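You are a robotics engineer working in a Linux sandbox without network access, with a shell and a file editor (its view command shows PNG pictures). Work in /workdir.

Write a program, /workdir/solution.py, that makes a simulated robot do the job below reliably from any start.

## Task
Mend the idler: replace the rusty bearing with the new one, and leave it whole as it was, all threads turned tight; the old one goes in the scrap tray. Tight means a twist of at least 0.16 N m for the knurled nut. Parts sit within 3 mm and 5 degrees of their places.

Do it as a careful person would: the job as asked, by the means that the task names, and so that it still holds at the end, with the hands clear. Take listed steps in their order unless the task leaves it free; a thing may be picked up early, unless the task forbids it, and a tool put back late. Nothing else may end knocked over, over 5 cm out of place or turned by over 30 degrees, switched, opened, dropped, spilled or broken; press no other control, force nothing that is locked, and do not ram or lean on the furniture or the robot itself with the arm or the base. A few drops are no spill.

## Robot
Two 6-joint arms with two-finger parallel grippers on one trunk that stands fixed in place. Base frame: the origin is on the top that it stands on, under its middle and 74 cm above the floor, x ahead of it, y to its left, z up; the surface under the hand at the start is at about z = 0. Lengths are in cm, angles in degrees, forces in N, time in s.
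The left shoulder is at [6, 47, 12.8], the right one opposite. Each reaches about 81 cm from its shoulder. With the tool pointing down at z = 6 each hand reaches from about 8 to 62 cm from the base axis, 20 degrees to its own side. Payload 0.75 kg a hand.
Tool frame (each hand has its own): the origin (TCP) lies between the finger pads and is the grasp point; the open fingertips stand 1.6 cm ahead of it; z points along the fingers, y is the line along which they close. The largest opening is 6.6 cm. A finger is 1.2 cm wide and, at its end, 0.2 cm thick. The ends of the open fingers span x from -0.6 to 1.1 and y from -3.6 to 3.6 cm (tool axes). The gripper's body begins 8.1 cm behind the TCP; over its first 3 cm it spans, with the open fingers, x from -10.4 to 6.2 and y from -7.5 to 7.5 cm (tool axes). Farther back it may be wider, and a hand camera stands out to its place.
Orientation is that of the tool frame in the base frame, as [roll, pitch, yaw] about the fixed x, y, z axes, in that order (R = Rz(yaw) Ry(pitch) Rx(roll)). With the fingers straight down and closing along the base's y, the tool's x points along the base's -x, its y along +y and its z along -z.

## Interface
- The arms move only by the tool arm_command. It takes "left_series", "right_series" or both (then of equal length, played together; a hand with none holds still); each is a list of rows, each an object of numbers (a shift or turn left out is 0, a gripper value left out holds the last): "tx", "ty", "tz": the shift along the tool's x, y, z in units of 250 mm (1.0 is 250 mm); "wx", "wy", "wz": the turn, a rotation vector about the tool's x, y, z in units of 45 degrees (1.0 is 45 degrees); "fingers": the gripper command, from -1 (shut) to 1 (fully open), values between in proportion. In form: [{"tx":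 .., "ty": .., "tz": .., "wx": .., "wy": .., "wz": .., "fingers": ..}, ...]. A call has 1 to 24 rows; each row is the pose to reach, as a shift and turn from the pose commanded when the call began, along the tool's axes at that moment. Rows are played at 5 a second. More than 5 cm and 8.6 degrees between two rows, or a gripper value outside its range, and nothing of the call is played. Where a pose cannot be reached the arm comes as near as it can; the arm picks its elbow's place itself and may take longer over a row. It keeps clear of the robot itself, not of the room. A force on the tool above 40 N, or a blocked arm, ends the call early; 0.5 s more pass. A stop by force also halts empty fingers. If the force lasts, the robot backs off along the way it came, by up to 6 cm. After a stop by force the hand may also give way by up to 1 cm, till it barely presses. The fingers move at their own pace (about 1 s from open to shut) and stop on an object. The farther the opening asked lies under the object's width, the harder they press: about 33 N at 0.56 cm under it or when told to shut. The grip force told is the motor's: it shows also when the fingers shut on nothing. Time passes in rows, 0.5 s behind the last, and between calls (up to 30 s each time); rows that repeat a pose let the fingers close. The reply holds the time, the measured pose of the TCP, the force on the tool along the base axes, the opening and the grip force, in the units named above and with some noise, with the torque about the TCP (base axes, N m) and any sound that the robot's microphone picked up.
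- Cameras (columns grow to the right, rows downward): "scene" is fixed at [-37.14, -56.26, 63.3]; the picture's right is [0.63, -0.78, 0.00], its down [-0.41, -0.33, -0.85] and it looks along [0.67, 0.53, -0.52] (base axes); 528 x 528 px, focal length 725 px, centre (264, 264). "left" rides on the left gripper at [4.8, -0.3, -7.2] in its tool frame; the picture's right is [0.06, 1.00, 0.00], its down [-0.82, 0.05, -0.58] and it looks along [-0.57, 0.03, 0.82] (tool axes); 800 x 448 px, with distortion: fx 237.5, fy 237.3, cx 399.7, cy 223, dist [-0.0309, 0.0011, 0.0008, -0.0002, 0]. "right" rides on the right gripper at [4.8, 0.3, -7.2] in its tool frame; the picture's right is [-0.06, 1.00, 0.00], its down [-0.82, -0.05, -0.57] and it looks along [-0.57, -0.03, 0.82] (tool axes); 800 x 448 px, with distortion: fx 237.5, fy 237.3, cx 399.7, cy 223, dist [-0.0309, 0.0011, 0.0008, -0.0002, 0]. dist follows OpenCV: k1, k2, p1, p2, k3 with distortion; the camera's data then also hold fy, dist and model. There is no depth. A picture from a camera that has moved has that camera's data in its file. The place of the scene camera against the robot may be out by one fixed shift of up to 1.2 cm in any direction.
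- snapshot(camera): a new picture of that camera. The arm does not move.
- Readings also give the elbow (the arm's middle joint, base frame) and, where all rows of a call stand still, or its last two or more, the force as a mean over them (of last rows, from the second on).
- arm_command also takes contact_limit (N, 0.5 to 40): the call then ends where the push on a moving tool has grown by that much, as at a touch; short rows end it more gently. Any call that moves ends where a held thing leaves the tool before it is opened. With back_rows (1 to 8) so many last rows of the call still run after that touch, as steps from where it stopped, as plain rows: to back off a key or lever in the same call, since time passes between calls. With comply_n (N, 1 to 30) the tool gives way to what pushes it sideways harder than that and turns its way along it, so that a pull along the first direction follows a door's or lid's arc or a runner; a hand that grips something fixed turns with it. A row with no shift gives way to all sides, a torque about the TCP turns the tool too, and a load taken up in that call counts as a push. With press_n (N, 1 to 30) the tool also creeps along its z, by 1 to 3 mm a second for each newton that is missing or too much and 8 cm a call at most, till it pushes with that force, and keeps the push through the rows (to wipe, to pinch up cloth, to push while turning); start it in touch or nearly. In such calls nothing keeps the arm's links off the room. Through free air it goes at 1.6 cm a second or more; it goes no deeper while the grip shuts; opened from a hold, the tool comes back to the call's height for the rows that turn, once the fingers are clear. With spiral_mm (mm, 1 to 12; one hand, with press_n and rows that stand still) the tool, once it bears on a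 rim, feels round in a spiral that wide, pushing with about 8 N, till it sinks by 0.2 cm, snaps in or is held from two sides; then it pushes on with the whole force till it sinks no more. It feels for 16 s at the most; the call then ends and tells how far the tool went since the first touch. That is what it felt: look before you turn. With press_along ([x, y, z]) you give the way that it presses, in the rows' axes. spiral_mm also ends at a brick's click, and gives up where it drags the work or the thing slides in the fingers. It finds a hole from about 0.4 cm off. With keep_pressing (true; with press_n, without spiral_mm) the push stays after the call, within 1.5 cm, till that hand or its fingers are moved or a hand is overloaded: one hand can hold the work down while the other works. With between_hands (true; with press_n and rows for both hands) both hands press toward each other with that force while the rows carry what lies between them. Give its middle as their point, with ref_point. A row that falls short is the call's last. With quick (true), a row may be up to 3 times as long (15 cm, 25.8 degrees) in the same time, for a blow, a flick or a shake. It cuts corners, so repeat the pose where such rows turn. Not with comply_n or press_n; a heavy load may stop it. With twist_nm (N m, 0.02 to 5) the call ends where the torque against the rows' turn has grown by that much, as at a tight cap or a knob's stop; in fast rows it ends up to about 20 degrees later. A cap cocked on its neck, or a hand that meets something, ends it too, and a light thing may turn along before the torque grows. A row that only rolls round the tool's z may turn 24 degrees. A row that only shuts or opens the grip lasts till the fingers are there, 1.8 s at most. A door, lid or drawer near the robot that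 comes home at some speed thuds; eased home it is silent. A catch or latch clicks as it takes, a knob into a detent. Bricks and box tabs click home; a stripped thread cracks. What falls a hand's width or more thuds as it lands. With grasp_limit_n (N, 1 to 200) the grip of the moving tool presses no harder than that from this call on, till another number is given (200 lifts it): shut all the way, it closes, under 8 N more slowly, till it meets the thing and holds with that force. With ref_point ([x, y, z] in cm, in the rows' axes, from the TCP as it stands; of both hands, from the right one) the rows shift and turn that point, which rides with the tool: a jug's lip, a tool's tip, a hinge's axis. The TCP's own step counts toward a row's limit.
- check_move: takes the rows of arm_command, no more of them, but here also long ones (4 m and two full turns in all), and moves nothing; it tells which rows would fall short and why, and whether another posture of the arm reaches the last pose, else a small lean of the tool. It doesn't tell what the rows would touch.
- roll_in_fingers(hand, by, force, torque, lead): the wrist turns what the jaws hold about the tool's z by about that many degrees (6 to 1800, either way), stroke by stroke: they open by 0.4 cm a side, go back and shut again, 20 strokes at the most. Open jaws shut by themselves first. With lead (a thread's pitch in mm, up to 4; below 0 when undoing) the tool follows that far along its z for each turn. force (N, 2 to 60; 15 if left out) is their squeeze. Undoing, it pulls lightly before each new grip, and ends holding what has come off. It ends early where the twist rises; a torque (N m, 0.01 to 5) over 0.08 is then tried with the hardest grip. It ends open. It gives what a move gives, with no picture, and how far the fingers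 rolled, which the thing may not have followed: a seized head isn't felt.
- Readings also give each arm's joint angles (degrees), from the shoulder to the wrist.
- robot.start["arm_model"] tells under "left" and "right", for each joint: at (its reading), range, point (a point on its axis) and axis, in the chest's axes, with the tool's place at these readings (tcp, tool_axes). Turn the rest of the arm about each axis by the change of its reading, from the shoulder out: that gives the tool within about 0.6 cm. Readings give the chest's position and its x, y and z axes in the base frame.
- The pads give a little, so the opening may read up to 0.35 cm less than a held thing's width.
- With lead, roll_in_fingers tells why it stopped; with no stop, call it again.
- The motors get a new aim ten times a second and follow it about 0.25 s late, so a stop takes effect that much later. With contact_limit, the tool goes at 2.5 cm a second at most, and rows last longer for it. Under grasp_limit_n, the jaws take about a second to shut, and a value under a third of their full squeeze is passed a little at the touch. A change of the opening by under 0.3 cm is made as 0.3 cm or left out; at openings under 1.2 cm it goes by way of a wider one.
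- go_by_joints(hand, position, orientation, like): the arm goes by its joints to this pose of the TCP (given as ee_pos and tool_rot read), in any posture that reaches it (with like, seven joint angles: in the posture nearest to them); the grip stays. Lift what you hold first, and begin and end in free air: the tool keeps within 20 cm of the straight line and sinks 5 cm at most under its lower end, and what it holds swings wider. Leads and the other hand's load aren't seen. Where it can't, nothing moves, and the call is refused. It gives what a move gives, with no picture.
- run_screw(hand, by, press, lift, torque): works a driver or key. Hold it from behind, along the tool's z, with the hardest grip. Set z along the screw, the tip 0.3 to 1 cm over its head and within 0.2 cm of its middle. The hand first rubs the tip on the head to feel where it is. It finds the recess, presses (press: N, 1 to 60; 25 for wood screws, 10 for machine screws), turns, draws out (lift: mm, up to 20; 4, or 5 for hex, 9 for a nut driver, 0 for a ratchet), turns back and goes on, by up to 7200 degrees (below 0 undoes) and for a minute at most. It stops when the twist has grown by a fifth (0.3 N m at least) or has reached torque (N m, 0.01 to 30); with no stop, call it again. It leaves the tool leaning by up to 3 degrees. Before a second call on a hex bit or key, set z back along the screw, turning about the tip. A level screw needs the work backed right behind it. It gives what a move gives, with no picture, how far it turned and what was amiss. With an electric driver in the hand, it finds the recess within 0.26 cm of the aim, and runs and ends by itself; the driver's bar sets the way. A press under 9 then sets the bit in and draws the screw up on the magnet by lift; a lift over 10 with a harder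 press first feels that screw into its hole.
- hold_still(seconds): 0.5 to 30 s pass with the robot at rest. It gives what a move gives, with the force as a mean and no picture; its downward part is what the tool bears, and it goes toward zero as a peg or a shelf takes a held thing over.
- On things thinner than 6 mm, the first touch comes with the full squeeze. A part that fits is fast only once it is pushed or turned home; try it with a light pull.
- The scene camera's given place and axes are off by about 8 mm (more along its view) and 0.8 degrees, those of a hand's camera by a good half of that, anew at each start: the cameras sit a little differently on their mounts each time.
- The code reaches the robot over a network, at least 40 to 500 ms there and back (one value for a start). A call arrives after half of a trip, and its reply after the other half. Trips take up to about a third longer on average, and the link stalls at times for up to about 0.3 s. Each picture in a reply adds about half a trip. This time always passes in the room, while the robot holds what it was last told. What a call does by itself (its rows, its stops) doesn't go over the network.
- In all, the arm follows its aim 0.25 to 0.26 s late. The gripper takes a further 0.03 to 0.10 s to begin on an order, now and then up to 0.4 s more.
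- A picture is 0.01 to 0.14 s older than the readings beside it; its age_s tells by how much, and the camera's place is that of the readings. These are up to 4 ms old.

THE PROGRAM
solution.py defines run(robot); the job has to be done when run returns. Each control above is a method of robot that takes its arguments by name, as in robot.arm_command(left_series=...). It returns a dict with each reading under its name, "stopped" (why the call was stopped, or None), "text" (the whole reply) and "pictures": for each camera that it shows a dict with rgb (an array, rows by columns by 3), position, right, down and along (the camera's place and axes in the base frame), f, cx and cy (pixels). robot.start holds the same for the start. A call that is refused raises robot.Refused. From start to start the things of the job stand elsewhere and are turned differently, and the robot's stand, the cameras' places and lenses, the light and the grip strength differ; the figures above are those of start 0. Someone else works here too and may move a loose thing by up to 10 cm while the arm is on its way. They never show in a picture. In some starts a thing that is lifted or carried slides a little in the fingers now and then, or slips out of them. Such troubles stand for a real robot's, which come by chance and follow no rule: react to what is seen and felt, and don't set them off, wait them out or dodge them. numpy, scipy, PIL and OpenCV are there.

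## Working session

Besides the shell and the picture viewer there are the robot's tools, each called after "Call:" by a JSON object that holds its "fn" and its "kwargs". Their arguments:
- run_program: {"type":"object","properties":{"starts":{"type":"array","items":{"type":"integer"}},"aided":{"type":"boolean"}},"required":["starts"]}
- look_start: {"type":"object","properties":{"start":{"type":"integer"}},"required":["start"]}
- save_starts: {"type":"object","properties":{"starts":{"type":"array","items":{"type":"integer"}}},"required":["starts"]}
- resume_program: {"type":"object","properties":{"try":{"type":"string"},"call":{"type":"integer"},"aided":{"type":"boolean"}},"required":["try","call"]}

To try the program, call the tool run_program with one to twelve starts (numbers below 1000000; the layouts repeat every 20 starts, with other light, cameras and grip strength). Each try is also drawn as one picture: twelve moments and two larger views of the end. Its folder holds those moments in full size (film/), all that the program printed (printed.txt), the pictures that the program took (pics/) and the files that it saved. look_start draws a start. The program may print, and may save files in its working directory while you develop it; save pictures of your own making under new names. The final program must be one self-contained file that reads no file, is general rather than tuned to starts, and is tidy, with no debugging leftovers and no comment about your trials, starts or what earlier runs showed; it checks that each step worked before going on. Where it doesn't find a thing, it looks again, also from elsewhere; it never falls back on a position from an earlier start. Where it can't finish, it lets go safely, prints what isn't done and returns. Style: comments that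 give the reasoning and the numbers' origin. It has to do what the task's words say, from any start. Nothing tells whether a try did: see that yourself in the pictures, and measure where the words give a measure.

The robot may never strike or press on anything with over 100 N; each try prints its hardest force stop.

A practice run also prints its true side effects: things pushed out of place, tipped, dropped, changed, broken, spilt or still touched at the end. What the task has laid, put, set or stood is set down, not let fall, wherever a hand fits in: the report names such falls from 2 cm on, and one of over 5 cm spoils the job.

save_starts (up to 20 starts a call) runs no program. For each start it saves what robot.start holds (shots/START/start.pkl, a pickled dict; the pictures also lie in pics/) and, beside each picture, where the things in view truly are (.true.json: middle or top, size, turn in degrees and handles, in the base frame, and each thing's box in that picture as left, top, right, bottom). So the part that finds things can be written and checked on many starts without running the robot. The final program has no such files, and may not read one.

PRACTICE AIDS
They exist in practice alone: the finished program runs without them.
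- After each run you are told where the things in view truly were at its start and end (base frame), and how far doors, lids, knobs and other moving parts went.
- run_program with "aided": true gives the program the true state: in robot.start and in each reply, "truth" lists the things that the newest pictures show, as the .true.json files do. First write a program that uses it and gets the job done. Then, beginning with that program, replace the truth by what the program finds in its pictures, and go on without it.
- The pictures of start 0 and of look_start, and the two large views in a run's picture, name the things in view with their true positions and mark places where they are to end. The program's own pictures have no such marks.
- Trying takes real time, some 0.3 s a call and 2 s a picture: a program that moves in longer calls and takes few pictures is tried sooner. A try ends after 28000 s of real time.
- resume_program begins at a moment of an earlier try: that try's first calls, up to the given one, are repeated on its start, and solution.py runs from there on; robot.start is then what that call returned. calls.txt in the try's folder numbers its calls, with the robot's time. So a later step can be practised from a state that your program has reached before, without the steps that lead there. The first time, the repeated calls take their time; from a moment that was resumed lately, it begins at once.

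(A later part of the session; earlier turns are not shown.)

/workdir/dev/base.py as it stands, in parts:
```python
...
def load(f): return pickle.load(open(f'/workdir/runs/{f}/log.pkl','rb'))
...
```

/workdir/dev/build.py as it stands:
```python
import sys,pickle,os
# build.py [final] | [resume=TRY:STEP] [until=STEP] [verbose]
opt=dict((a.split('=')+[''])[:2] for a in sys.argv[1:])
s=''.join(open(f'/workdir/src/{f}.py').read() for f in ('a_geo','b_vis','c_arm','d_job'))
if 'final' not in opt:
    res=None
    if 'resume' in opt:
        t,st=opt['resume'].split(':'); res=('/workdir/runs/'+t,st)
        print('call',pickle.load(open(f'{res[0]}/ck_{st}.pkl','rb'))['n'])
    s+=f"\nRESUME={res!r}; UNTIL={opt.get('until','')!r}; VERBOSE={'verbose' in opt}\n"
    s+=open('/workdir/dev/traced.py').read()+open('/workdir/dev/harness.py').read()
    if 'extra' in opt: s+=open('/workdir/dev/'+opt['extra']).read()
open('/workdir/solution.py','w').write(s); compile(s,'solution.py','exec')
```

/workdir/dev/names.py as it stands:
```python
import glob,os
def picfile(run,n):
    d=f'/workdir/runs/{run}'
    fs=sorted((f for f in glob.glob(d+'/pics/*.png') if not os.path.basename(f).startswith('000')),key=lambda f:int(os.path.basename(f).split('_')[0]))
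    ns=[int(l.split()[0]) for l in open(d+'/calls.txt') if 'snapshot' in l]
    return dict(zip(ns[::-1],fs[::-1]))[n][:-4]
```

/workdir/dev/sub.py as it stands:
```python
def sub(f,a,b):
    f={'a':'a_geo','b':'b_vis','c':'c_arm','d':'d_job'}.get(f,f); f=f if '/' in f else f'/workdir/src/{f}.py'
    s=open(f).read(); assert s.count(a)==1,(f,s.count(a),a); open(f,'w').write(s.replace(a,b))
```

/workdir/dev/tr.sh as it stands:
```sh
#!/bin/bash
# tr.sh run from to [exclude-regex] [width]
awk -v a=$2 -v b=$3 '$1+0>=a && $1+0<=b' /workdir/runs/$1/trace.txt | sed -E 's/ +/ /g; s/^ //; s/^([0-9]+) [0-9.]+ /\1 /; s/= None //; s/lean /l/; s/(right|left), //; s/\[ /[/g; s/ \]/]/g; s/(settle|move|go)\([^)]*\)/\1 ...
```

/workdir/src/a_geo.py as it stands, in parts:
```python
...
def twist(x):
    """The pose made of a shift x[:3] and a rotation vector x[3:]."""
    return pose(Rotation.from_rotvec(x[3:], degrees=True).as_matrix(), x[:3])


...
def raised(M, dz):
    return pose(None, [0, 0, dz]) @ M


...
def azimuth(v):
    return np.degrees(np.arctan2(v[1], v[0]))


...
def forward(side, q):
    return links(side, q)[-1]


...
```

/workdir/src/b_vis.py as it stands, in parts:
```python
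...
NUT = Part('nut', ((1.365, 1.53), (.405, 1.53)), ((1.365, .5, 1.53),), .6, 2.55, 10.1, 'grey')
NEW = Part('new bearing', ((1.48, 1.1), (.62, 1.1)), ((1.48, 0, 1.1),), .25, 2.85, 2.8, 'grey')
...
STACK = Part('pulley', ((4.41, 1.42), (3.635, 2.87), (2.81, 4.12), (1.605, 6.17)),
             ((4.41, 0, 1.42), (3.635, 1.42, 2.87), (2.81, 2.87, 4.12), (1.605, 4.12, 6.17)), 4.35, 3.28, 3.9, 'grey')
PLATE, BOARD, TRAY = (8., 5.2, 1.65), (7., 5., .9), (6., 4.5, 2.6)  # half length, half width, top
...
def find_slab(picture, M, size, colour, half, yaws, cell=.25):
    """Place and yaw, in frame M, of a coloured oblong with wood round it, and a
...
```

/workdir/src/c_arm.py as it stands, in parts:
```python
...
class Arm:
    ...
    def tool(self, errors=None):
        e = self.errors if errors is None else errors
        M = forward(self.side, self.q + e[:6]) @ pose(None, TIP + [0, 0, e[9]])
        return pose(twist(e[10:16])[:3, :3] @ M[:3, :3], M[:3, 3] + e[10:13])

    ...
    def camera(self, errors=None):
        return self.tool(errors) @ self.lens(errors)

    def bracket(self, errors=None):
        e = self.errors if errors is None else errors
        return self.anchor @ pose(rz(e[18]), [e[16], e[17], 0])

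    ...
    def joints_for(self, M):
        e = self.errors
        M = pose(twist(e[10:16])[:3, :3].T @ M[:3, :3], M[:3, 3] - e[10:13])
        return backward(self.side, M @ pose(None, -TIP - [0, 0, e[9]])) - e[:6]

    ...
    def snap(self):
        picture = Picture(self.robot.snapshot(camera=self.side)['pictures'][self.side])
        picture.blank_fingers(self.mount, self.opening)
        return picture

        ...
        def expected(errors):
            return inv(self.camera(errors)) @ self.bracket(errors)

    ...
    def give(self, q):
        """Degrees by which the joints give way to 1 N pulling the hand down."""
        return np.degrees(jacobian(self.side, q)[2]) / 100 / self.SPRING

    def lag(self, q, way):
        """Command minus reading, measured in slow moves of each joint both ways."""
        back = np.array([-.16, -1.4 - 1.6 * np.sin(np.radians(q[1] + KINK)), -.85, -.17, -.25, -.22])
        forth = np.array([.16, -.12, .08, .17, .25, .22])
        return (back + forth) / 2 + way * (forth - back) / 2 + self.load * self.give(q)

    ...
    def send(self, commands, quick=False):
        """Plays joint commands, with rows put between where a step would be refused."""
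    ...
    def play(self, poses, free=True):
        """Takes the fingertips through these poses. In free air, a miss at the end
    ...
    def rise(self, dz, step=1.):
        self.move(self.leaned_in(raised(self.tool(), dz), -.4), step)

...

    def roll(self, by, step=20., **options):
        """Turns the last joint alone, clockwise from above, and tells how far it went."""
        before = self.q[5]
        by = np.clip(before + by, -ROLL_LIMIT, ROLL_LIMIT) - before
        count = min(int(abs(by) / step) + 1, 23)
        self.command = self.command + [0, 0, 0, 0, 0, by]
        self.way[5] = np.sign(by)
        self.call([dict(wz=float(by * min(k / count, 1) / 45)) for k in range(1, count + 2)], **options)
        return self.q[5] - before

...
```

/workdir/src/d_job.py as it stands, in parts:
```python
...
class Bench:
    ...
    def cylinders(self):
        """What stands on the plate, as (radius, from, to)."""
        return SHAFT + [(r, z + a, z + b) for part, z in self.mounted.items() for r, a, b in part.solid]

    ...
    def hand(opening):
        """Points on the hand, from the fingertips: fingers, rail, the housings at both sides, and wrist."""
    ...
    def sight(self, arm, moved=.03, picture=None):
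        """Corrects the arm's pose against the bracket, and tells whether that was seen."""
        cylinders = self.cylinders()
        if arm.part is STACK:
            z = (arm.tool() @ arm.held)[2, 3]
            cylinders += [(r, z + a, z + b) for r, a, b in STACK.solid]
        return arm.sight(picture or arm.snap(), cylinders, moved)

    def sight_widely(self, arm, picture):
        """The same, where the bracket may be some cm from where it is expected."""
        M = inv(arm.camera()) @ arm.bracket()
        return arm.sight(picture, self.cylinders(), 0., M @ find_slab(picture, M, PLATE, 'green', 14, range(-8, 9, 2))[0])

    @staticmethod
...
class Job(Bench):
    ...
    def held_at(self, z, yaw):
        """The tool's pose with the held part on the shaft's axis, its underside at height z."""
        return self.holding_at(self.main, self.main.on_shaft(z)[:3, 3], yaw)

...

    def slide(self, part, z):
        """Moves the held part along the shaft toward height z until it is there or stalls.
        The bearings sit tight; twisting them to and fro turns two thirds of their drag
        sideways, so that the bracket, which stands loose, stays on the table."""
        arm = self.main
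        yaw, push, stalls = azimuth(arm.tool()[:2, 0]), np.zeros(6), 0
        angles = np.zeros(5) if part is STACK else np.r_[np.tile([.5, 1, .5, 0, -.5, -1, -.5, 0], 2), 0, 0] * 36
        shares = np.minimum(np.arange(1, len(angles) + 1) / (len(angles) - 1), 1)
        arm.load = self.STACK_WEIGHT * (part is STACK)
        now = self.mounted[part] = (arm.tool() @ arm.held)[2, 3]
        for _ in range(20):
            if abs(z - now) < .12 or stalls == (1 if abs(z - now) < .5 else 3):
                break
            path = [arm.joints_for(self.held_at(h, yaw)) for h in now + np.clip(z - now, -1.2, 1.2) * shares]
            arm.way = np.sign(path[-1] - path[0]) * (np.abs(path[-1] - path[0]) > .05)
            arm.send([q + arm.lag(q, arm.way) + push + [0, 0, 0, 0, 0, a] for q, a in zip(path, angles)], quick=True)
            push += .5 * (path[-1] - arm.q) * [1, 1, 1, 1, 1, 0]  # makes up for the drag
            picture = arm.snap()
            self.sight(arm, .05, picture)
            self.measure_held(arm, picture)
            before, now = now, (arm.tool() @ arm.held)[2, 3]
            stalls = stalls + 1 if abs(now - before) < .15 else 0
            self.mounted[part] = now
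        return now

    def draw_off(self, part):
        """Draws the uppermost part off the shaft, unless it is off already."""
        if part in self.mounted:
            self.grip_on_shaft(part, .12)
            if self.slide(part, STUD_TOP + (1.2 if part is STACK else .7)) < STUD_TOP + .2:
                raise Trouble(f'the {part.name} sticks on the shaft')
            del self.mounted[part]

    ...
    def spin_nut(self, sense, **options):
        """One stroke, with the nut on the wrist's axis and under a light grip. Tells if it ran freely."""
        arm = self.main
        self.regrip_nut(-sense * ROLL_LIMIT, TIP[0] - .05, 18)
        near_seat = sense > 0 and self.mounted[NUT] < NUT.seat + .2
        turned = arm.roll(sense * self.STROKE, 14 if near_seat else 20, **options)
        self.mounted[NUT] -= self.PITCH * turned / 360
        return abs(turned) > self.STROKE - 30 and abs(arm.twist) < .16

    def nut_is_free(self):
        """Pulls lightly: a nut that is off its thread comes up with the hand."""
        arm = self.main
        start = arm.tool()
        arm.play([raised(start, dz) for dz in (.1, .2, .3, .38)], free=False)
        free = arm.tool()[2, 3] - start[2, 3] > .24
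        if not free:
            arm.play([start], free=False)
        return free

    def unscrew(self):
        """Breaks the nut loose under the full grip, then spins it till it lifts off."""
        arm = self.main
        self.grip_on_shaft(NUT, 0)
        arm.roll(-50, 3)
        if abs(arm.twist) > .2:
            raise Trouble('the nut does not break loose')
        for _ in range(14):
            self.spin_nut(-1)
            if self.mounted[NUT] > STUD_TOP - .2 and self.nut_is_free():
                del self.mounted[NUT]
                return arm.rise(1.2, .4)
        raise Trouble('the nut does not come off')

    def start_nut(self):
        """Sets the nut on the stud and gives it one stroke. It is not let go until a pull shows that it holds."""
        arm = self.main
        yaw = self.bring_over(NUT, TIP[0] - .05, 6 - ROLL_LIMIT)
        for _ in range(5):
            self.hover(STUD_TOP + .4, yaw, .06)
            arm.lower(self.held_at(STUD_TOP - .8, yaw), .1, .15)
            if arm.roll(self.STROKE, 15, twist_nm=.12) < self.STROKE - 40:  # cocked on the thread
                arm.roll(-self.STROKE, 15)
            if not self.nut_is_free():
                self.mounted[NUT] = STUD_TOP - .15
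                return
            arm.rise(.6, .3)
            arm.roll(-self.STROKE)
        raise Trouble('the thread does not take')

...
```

```bash
cd /workdir && cat > dev/t23.py <<'E'
exec(open('/workdir/dev/base.py').read())
def show(run,a,b):
    print(run,a,b)
    for c in load(run)['calls']:
        if a<=c['n']<=b and c['part']:
            M=forward(c['side'],c['q']); C=forward(c['side'],c['qc'])
            print('  ',c['n'],'z',round(M[2,3],2),'cmd-read',C[:3,3]-M[:3,3],'F',np.array(c['F']),'M',np.array(c['M']))
for a in sys.argv[1:]:
    r,x,y=a.split(':'); show(r,int(x),int(y))
E
python3 dev/t23.py 017_start2:241:262 017_start2:326:347 017_start2:400:422 019_start0:263:278;  grep -n "seat\|slide\|hover" runs/019_start1/trace.txt | cut -c1-80 | head -30
```

```text
017_start2 241 262
   242 z 5.4 cmd-read [0.25 0.6  2.63] F [  1.1   7.2 -11.7] M [ 0.04 -0.13  0.13]
   244 z 6.23 cmd-read [0.21 0.53 2.73] F [  0.7   2.3 -14.4] M [ 0.38 -0.22  0.18]
   246 z 7.16 cmd-read [0.21 0.46 2.79] F [  3.3   9.7 -12. ] M [-0.16  0.18  0.1 ]
   248 z 8.17 cmd-read [0.2  0.4  2.84] F [  1.    6.5 -13.6] M [ 0.34 -0.13  0.12]
   250 z 9.28 cmd-read [0.17 0.33 2.84] F [  0.7   4.4 -13.7] M [ 0.4  -0.14  0.09]
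   252 z 10.37 cmd-read [0.17 0.26 2.9 ] F [  2.1   6.8 -14.6] M [0.21 0.01 0.09]
   254 z 12.15 cmd-read [0.14 0.26 2.23] F [-0.1  0.2 -8.7] M [0.32 0.02 0.02]
   256 z 13.6 cmd-read [0.14 0.25 2.26] F [ 0.6  2.6 -7. ] M [-0.01 -0.05  0.06]
   258 z 13.54 cmd-read [-0.01  0.1   0.29] F [ 0.5 -1.2  3.7] M [-0.26  0.04  0.03]
   260 z 14.12 cmd-read [0.02 0.22 2.23] F [ 0.1  1.  -7.6] M [ 0.28 -0.21  0.02]
   262 z 24.83 cmd-read [-0.03 -0.45  0.74] F [ 6.  10.6  4. ] M [ 0.34 -0.14 -0.07]
017_start2 326 347
   327 z 12.15 cmd-read [ 0.12 -0.05  0.02] F [-0.2 -0.1  4.3] M [-0.14 -0.02  0.03]
   328 z 11.98 cmd-read [-0.05  0.05  0.04] F [1.2 2.1 5.4] M [-0.28  0.18  0.  ]
   329 z 11.86 cmd-read [0.01 0.02 0.01] F [1.9 0.8 6.8] M [-0.28  0.24  0.02]
   330 z 11.77 cmd-read [ 0.2  -0.02 -0.05] F [0.5 2.2 5. ] M [-0.26  0.21  0.  ]
   331 z 11.65 cmd-read [-0.03 -0.01 -0.08] F [1.7 4.5 9.2] M [-0.28  0.18  0.02]
   332 z 11.64 cmd-read [-0.06 -0.09 -0.22] F [1.2 4.5 8.7] M [-0.33  0.07  0.  ]
   333 z 10.97 cmd-read [-0.01 -0.06 -0.48] F [ 0.6  1.9 12.6] M [-0.39  0.02  0.2 ]
   335 z 10.11 cmd-read [-0.03 -0.1  -0.56] F [ 0.2 -2.8  9.6] M [-0.11  0.01  0.18]
   337 z 9.2 cmd-read [-0.03 -0.16 -0.67] F [-0.5 -0.3 12.7] M [-0.18 -0.03  0.19]
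   339 z 8.12 cmd-read [-0.05 -0.19 -0.64] F [ 2.1  6.6 16. ] M [-0.4   0.02  0.13]
   341 z 7.11 cmd-read [-0.05 -0.24 -0.76] F [-0.7  0.4 11.9] M [-0.13 -0.06  0.21]
   343 z 5.91 cmd-read [-0.04 -0.28 -0.67] F [ 1.2  3.1 11.2] M [-0.34  0.    0.21]
   345 z 4.83 cmd-read [-0.06 -0.29 -0.77] F [ 3.   4.2 15.6] M [-0.25  0.2   0.19]
   347 z 4.84 cmd-read [0.15 0.44 1.05] F [ 0.  -1.6  2.6] M [ 0.24 -0.09 -0.04]
017_start2 400 422
   401 z 15.9 cmd-read [ 0.01 -0.13  2.12] F [ 5.3 18.5 -1.6] M [-0.33  0.15 -0.04]
   402 z 15.8 cmd-read [-0.01 -0.13  2.07] F [ 5.6 17.4 -1.7] M [-0.31  0.13  0.02]
   403 z 15.71 cmd-read [-0.05 -0.11  2.01] F [ 5.7 17.1 -1.6] M [-0.31  0.14  0.  ]
   404 z 15.51 cmd-read [-0.23  0.03  2.06] F [ 6.8 17.9 -1.4] M [-0.32  0.12  0.02]
   405 z 15.51 cmd-read [-0.23  0.04  1.91] F [ 6.3 14.4 -1. ] M [-0.38  0.18  0.06]
   406 z 15.51 cmd-read [-0.22  0.06  1.76] F [ 6.4 14.8  1.1] M [-0.48  0.24  0.03]
   407 z 15.5 cmd-read [-0.21  0.08  1.63] F [ 5.7 14.4  2.3] M [-0.45  0.23  0.04]
   408 z 14.48 cmd-read [-0.01  0.15  0.26] F [0.  1.6 2.1] M [-0.3   0.16  0.01]
   410 z 13.45 cmd-read [-0.    0.11  0.17] F [0.  0.3 1.5] M [-0.4   0.22  0.01]
   412 z 12.41 cmd-read [-0.06  0.16  0.1 ] F [0.7 1.7 2.8] M [-0.34  0.04  0.09]
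   414 z 11.28 cmd-read [-0.01  0.13  0.11] F [0.1 1.6 1.2] M [-0.34  0.06  0.07]
   416 z 10.11 cmd-read [-0.02  0.12  0.1 ] F [0.6 3.1 1.6] M [-0.31  0.04  0.01]
   418 z 9.81 cmd-read [-0.01  0.08 -0.02] F [1.  7.2 8.5] M [-0.51  0.1   0.04]
   420 z 9.81 cmd-read [-0.03  0.03 -0.08] F [-0.1  2.5  7.2] M [-0.54  0.07  0.02]
   422 z 9.81 cmd-read [0.11 0.31 1.04] F [ 1.8  2.2 -0.4] M [-0.39  0.23 -0.06]
019_start0 263 278
   264 z 5.55 cmd-read [0.27 0.55 2.56] F [  2.6   6.3 -11.1] M [-0.28  0.    0.14]
   266 z 7.14 cmd-read [0.25 0.58 1.97] F [ -4.   -8.5 -10.7] M [ 0.25 -0.12  0.11]
   268 z 8.61 cmd-read [0.25 0.41 1.89] F [ 0.8 -1.  -6. ] M [0.15 0.05 0.04]
   270 z 10.1 cmd-read [0.24 0.38 1.74] F [ -6.4 -13.7 -12.4] M [ 0.36 -0.02  0.02]
   272 z 11.37 cmd-read [0.19 0.33 1.82] F [ 0.3  0.4 -3.5] M [ 0.19 -0.04  0.06]
   274 z 12.36 cmd-read [0.13 0.18 2.05] F [ 2.2  5.4 -5.9] M [ 0.06 -0.04  0.02]
   276 z 13.5 cmd-read [0.07 0.1  2.  ] F [ 0.2 -2.1 -7.8] M [ 0.33 -0.06 -0.02]
   278 z 24.22 cmd-read [-0.16 -0.42  0.71] F [7.  9.6 5.3] M [-0.15  0.28 -0.02]
181: 126  246.7  > slide(pulley, 12.10)
227: 144  263.3  < slide = 12.08 tip [ 0.02  0.03 16.31] lean 0.0 q5 60 open 3.2
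262: 170  301.4  > slide(rusty bearing, 11.60)
326: 210  391.4  < slide = 12.03 tip [-0.05  0.09 12.24] lean 5.8 q5 1 open 2.86
419: 284  537.2  > hover(11.25, 109.14, 0.08)
424: 286  539.5  < hover = None tip [-0.15  0.48 11.51] lean 2.0 q5 1 open 2.88 
425: 286  539.5  > hover(10.15, 109.14, 0.05)
434: 291  544.7  < hover = None tip [-0.15  0.41 10.49] lean 2.6 q5 -0 open 2.88
436: 298  552.2  > slide(new bearing, 8.30)
443: 302  560.9  < slide = 8.18 tip [-0.08  0.39  8.46] lean 2.4 q5 -0 open 2.88
444: 302  560.9  > slide(new bearing, 2.55)
465: 316  592.4  < slide = 2.78 tip [-0.09  0.38  2.43] lean 10.5 q5 -1 open 2.7
501: 335  622.7  > hover(11.25, 37.72, 0.08)
508: 337  625.0  < hover = None tip [ 0.27  0.11 15.7 ] lean 0.2 q5 72 open 3.22
509: 337  625.0  > hover(10.15, 37.72, 0.05)
522: 344  632.9  < hover = None tip [ 0.22  0.16 14.43] lean 0.8 q5 72 open 3.22
524: 350  639.4  > slide(pulley, 8.30)
530: 352  641.0  < slide = 8.30 tip [ 0.27  0.15 12.62] lean 0.7 q5 72 open 3.22
531: 352  641.0  > slide(pulley, 3.65)
554: 362  650.5  < slide = 3.98 tip [0.24 0.16 8.2 ] lean 1.2 q5 72 open 3.22 Mz
590: 386  695.1  > hover(11.30, 269.26, 0.06)
595: 388  697.4  < hover = None tip [ 0.05 -0.32 11.76] lean 0.6 q5 -160 open 2.
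```

```bash
cd /workdir && python3 - <<'E'
exec(open('/workdir/dev/sub.py').read())
s=open('/workdir/src/d_job.py').read(); a=s.index("    def slide("); b=s.index("    def draw_off(")
sub('d',s[a:b],'''    def slide(self, part, z):
        """Moves the held part along the shaft toward height z until it is there or stalls.

        The bearings drag with up to 25 N, more than the loose bracket weighs (18 N).
        Twisting them to and fro turns most of that drag sideways, and the pull is kept
        to 8 N so that the table still holds the bracket against the twist."""
        arm = self.main
        yaw, now = azimuth(arm.tool()[:2, 0]), (arm.tool() @ arm.held)[2, 3]
        sense, weight = np.sign(z - now), self.STACK_WEIGHT * (part is STACK)
        angles = np.zeros(6) if part is STACK else np.r_[np.tile([1, 3, 1, -1, -3, -1], 3), 0, 0] * 11.5
        shares = np.minimum(np.arange(1, len(angles) + 1) / (len(angles) - 1), 1)
        force, limit, pace, stalls = 3 * (part is not STACK), 20 if sense < 0 and part is NEW else 8, .6, 0
        self.mounted[part] = now
        while sense * (z - now) > .12 and stalls < 3:
            path = [arm.joints_for(self.held_at(h, yaw)) for h in now + sense * min(pace, abs(z - now)) * shares]
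            arm.set_way(path[-1] - path[0])
            arm.load = weight + sense * force
            arm.send([q + arm.lag(q, arm.way) + [0, 0, 0, 0, 0, a] for q, a in zip(path, angles)], quick=True)
            picture = arm.snap()
            if not self.sight(arm, .05, picture) and part is not STACK:
                self.sight_widely(arm, picture, .5)
            before, now = now, (arm.tool() @ arm.held)[2, 3]
            progress, self.mounted[part] = sense * (now - before), now
            if progress < .12 and abs(z - now) < .45 and force > 2:
                break
            stalls += progress < .12 and force == limit
            force = min(force + 2 * (progress < .4), limit)
            pace = np.clip(progress + (.7 if part is STACK else .2), .5, 1.6)
        arm.load = weight
        return now

''')
sub('d','''    def sight_widely(self, arm, picture):
        """The same, where the bracket may be some cm from where it is expected."""
        M = inv(arm.camera()) @ arm.bracket()
        return arm.sight(picture, self.cylinders(), 0., M @ find_slab(picture, M, PLATE, 'green', 14, range(-8, 9, 2))[0])
''','''    def sight_widely(self, arm, picture, moved=0.):
        """The same, where the bracket may be some cm from where it is expected."""
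        M = inv(arm.camera()) @ arm.bracket()
        slab, _ = find_slab(picture, M, PLATE, 'green', 14, range(-16, 17, 2))
        return arm.sight(picture, self.cylinders(), moved, M @ slab)
''')
sub('c','''    def roll(self, by,''','''    def set_way(self, change):
        """Leads each joint by its friction for this change; one that hardly turns by less."""
        self.way = np.clip(3 * change / np.abs(change).max(), -1, 1)

    def press(self, newtons):
        """Bears down on what the hand holds, or below 0 pulls up, beyond the joints' friction."""
        self.set_way(self.joints_for(raised(self.tool(), -np.sign(newtons))) - self.q)
        self.send([self.q + self.lag(self.q, self.way) - newtons * self.give(self.q)] * 2)

    def roll(self, by,''')
sub('d','''        near_seat = sense > 0 and self.mounted[NUT] < NUT.seat + .2
''','''        if sense > 0:
            arm.press(3)  # or the thread would draw the bracket up against the joints' friction
        near_seat = sense > 0 and self.mounted[NUT] < NUT.seat + .2
''')
s=open('/workdir/src/d_job.py').read(); a=s.index("    def nut_is_free("); b=s.index("    def unscrew(")
sub('d',s[a:b],'''    def nut_is_free(self):
        """Pulls with about 7 N: a nut that is off its thread comes up with the hand."""
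        arm = self.main
        start = arm.tool()
        arm.play([raised(start, dz) for dz in (.2, .4, .6, .8, .8)], free=False)
        free = arm.tool()[2, 3] - start[2, 3] > .3
        if not free:
            arm.press(.5)
        return free

''')
sub('d',"return arm.rise(1.2, .4)","return arm.rise(.8, .4)")
sub('d',"            arm.rise(.6, .3)\n","            arm.rise(.3)\n")
E
python3 dev/build.py resume=019_start5:scrap until=scrap verbose; dev/tr.sh 019_start7 407 506 "settle|TRUE (step|flan|end|scrap|spares|knur)|sighted|< regrip|spin_nut|roll\(-3|height_on|refit|move|go " 150 | sed -E 's/measure_held\(pic\) = //; s/TRUE (idler |knurled )?//; s/ q5 -?[0-9]+//; s/ open [0-9.]+//' | tail -38
```

```text
call 185
430 True tip [-0.25 -0.15 12.75] l1.3 Mz -0.01 part [-0.12 0.16 11.94]/0.4 held [-0.32 -0.02 0.82]/1.5
432 True tip [-0.17 -0.35 12.29] l1.2 Mz -0.02 part [-0.03 -0.03 11.46]/0.2 held [-0.34 -0.01 0.84]/1.3
432 < hover tip [-0.17 -0.35 12.29] l1.2 Mz -0.02 part [-0.03 -0.03 11.46]/0.2 
438 lower([5.02 20.79 10.93]/1.3, 0.10, 0.15) = True tip [-0.16 -0.36 11.88] l0.9 Mz -0.03 part [-0.02 -0.04 11.04]/0.4 
439 roll(332, 15, twist_nm=0.12) = 324.58 tip [0.03 -0.4 11.77] l1.2 Mz 0.00 part [-0.03 -0.05 10.94]/0.8 
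441 nut_is_free() = False tip [0.04 -0.37 11.7] l1.3 Mz 0.01 part [-0.02 -0.02 10.87]/0.9 
447 grip(nut, 18) = True tip [-0.12 -0.36 11.41] l0.1 Mz -0.04 part [-0.01 -0.03 10.57]/1.2 
448 roll(332, 20, twist_nm=0.10) = 330.84 tip [-0.07 -0.24 11.36] l0.4 Mz 0.09 part [-0.16 0.12 10.73]/0.3 
451 bracket [5.1, 21.0, 5.5] 0 -67.0
451 new bearing [5.1, 21.0, 3.4] 0 0
452 grip(nut, 18) = True tip [-0.11 -0.38 11.38] l0.1 Mz 0.02 part [-0.02 -0.02 10.76]/0.1 
453 roll(332, 20, twist_nm=0.10) = 331.42 tip [-0.15 -0.19 11.34] l0.6 Mz 0.12 part [-0.25 0.2 10.65]/0.5 
457 bracket [4.9, 21.0, 5.5] 0 -68.0
457 new bearing [5.0, 21.1, 3.4] 0 0
462 grip(nut, 18) = True tip [-0.13 -0.39 11.29] l0.5 Mz 0.04 part [-0.03 -0. 10.6]/0.4 
463 roll(332, 20, twist_nm=0.10) = 330.97 tip [0.03 -0.46 11.19] l0.3 Mz 0.07 part [-0.07 -0.06 10.47]/0.5 
467 grip(nut, 18) = True tip [-0.09 -0.27 11.06] l0.6 Mz 0.02 part [0.02 0.13 10.34]/0.3 
468 roll(332, 20, twist_nm=0.10) = 331.70 tip [-0.17 -0.06 10.98] l1.2 Mz 0.06 part [-0.24 0.23 10.38]/0.7 
473 bracket [4.8, 21.1, 5.5] 0 -70.0
473 new bearing [4.8, 21.1, 3.4] 0 0
476 grip(nut, 18) = True tip [-0.14 -0.29 11.03] l0.1 Mz 0.00 part [-0.07 -0.02 10.42]/0.7 
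477 roll(332, 20, twist_nm=0.10) = 331.42 tip [-0.23 -0.11 10.96] l0.6 Mz 0.12 part [-0.3 0.2 10.29]/0.7 
481 bracket [4.6, 21.2, 5.5] 0 -72.0
481 new bearing [4.6, 21.3, 3.4] 0 0
484 grip(nut, 18) = True tip [-0.15 -0.39 10.75] l0.1 Mz 0.00 part [-0.06 -0.09 10.07]/0.0 
485 roll(332, 14, twist_nm=0.10) = 332.05 tip [-0.03 -0.33 10.69] l0.3 Mz 0.08 part [-0.12 0.08 10.19]/0.3 
488 bracket [4.6, 21.3, 5.5] 0 -72.0
490 grip(nut, 18) = True tip [-0.12 -0.37 10.76] l0.4 Mz -0.03 part [-0.01 0.03 10.26]/0.3 
491 STOPPED stopped in row 16 (left hand): the torque grew by the amount asked; the commanded pose is now the measured one F [0.9, 0.7, 2.2]
491 roll(332, 14, twist_nm=0.10) = 219.91 tip [0.07 0.24 10.69] l0.8 Mz -0.22 part [-0.26 0.01 10.07]/1.2 STOP stopped in row 16 (left
494 roll(-72.88) = -72.70 tip [0. 0.38 10.4] l0.3 Mz -0.03 
495 bracket [4.5, 21.4, 5.5] 0 -74.0
495 new bearing [4.5, 21.4, 3.4] 0 0
500 grip(nut, 200) = True tip [-0.03 -0.09 10.68] l0.5 Mz -0.03 part [0.11 -0.46 10.06]/0.7 
501 roll(4, 2) = 2.86 tip [-0.02 -0.12 10.68] l0.5 Mz 0.24 part [-0.03 -0.04 10.11]/0.5 
502 roll(4, 2) = 4.34 tip [-0.02 -0.12 10.68] l0.3 Mz 0.33 part [-0.04 -0.04 10.11]/0.3 
502 < tighten = True tip [-0.02 -0.12 10.68] l0.3 Mz 0.33 part [-0.04 -0.04 10.11]/0.3 
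506 ===== rest
```

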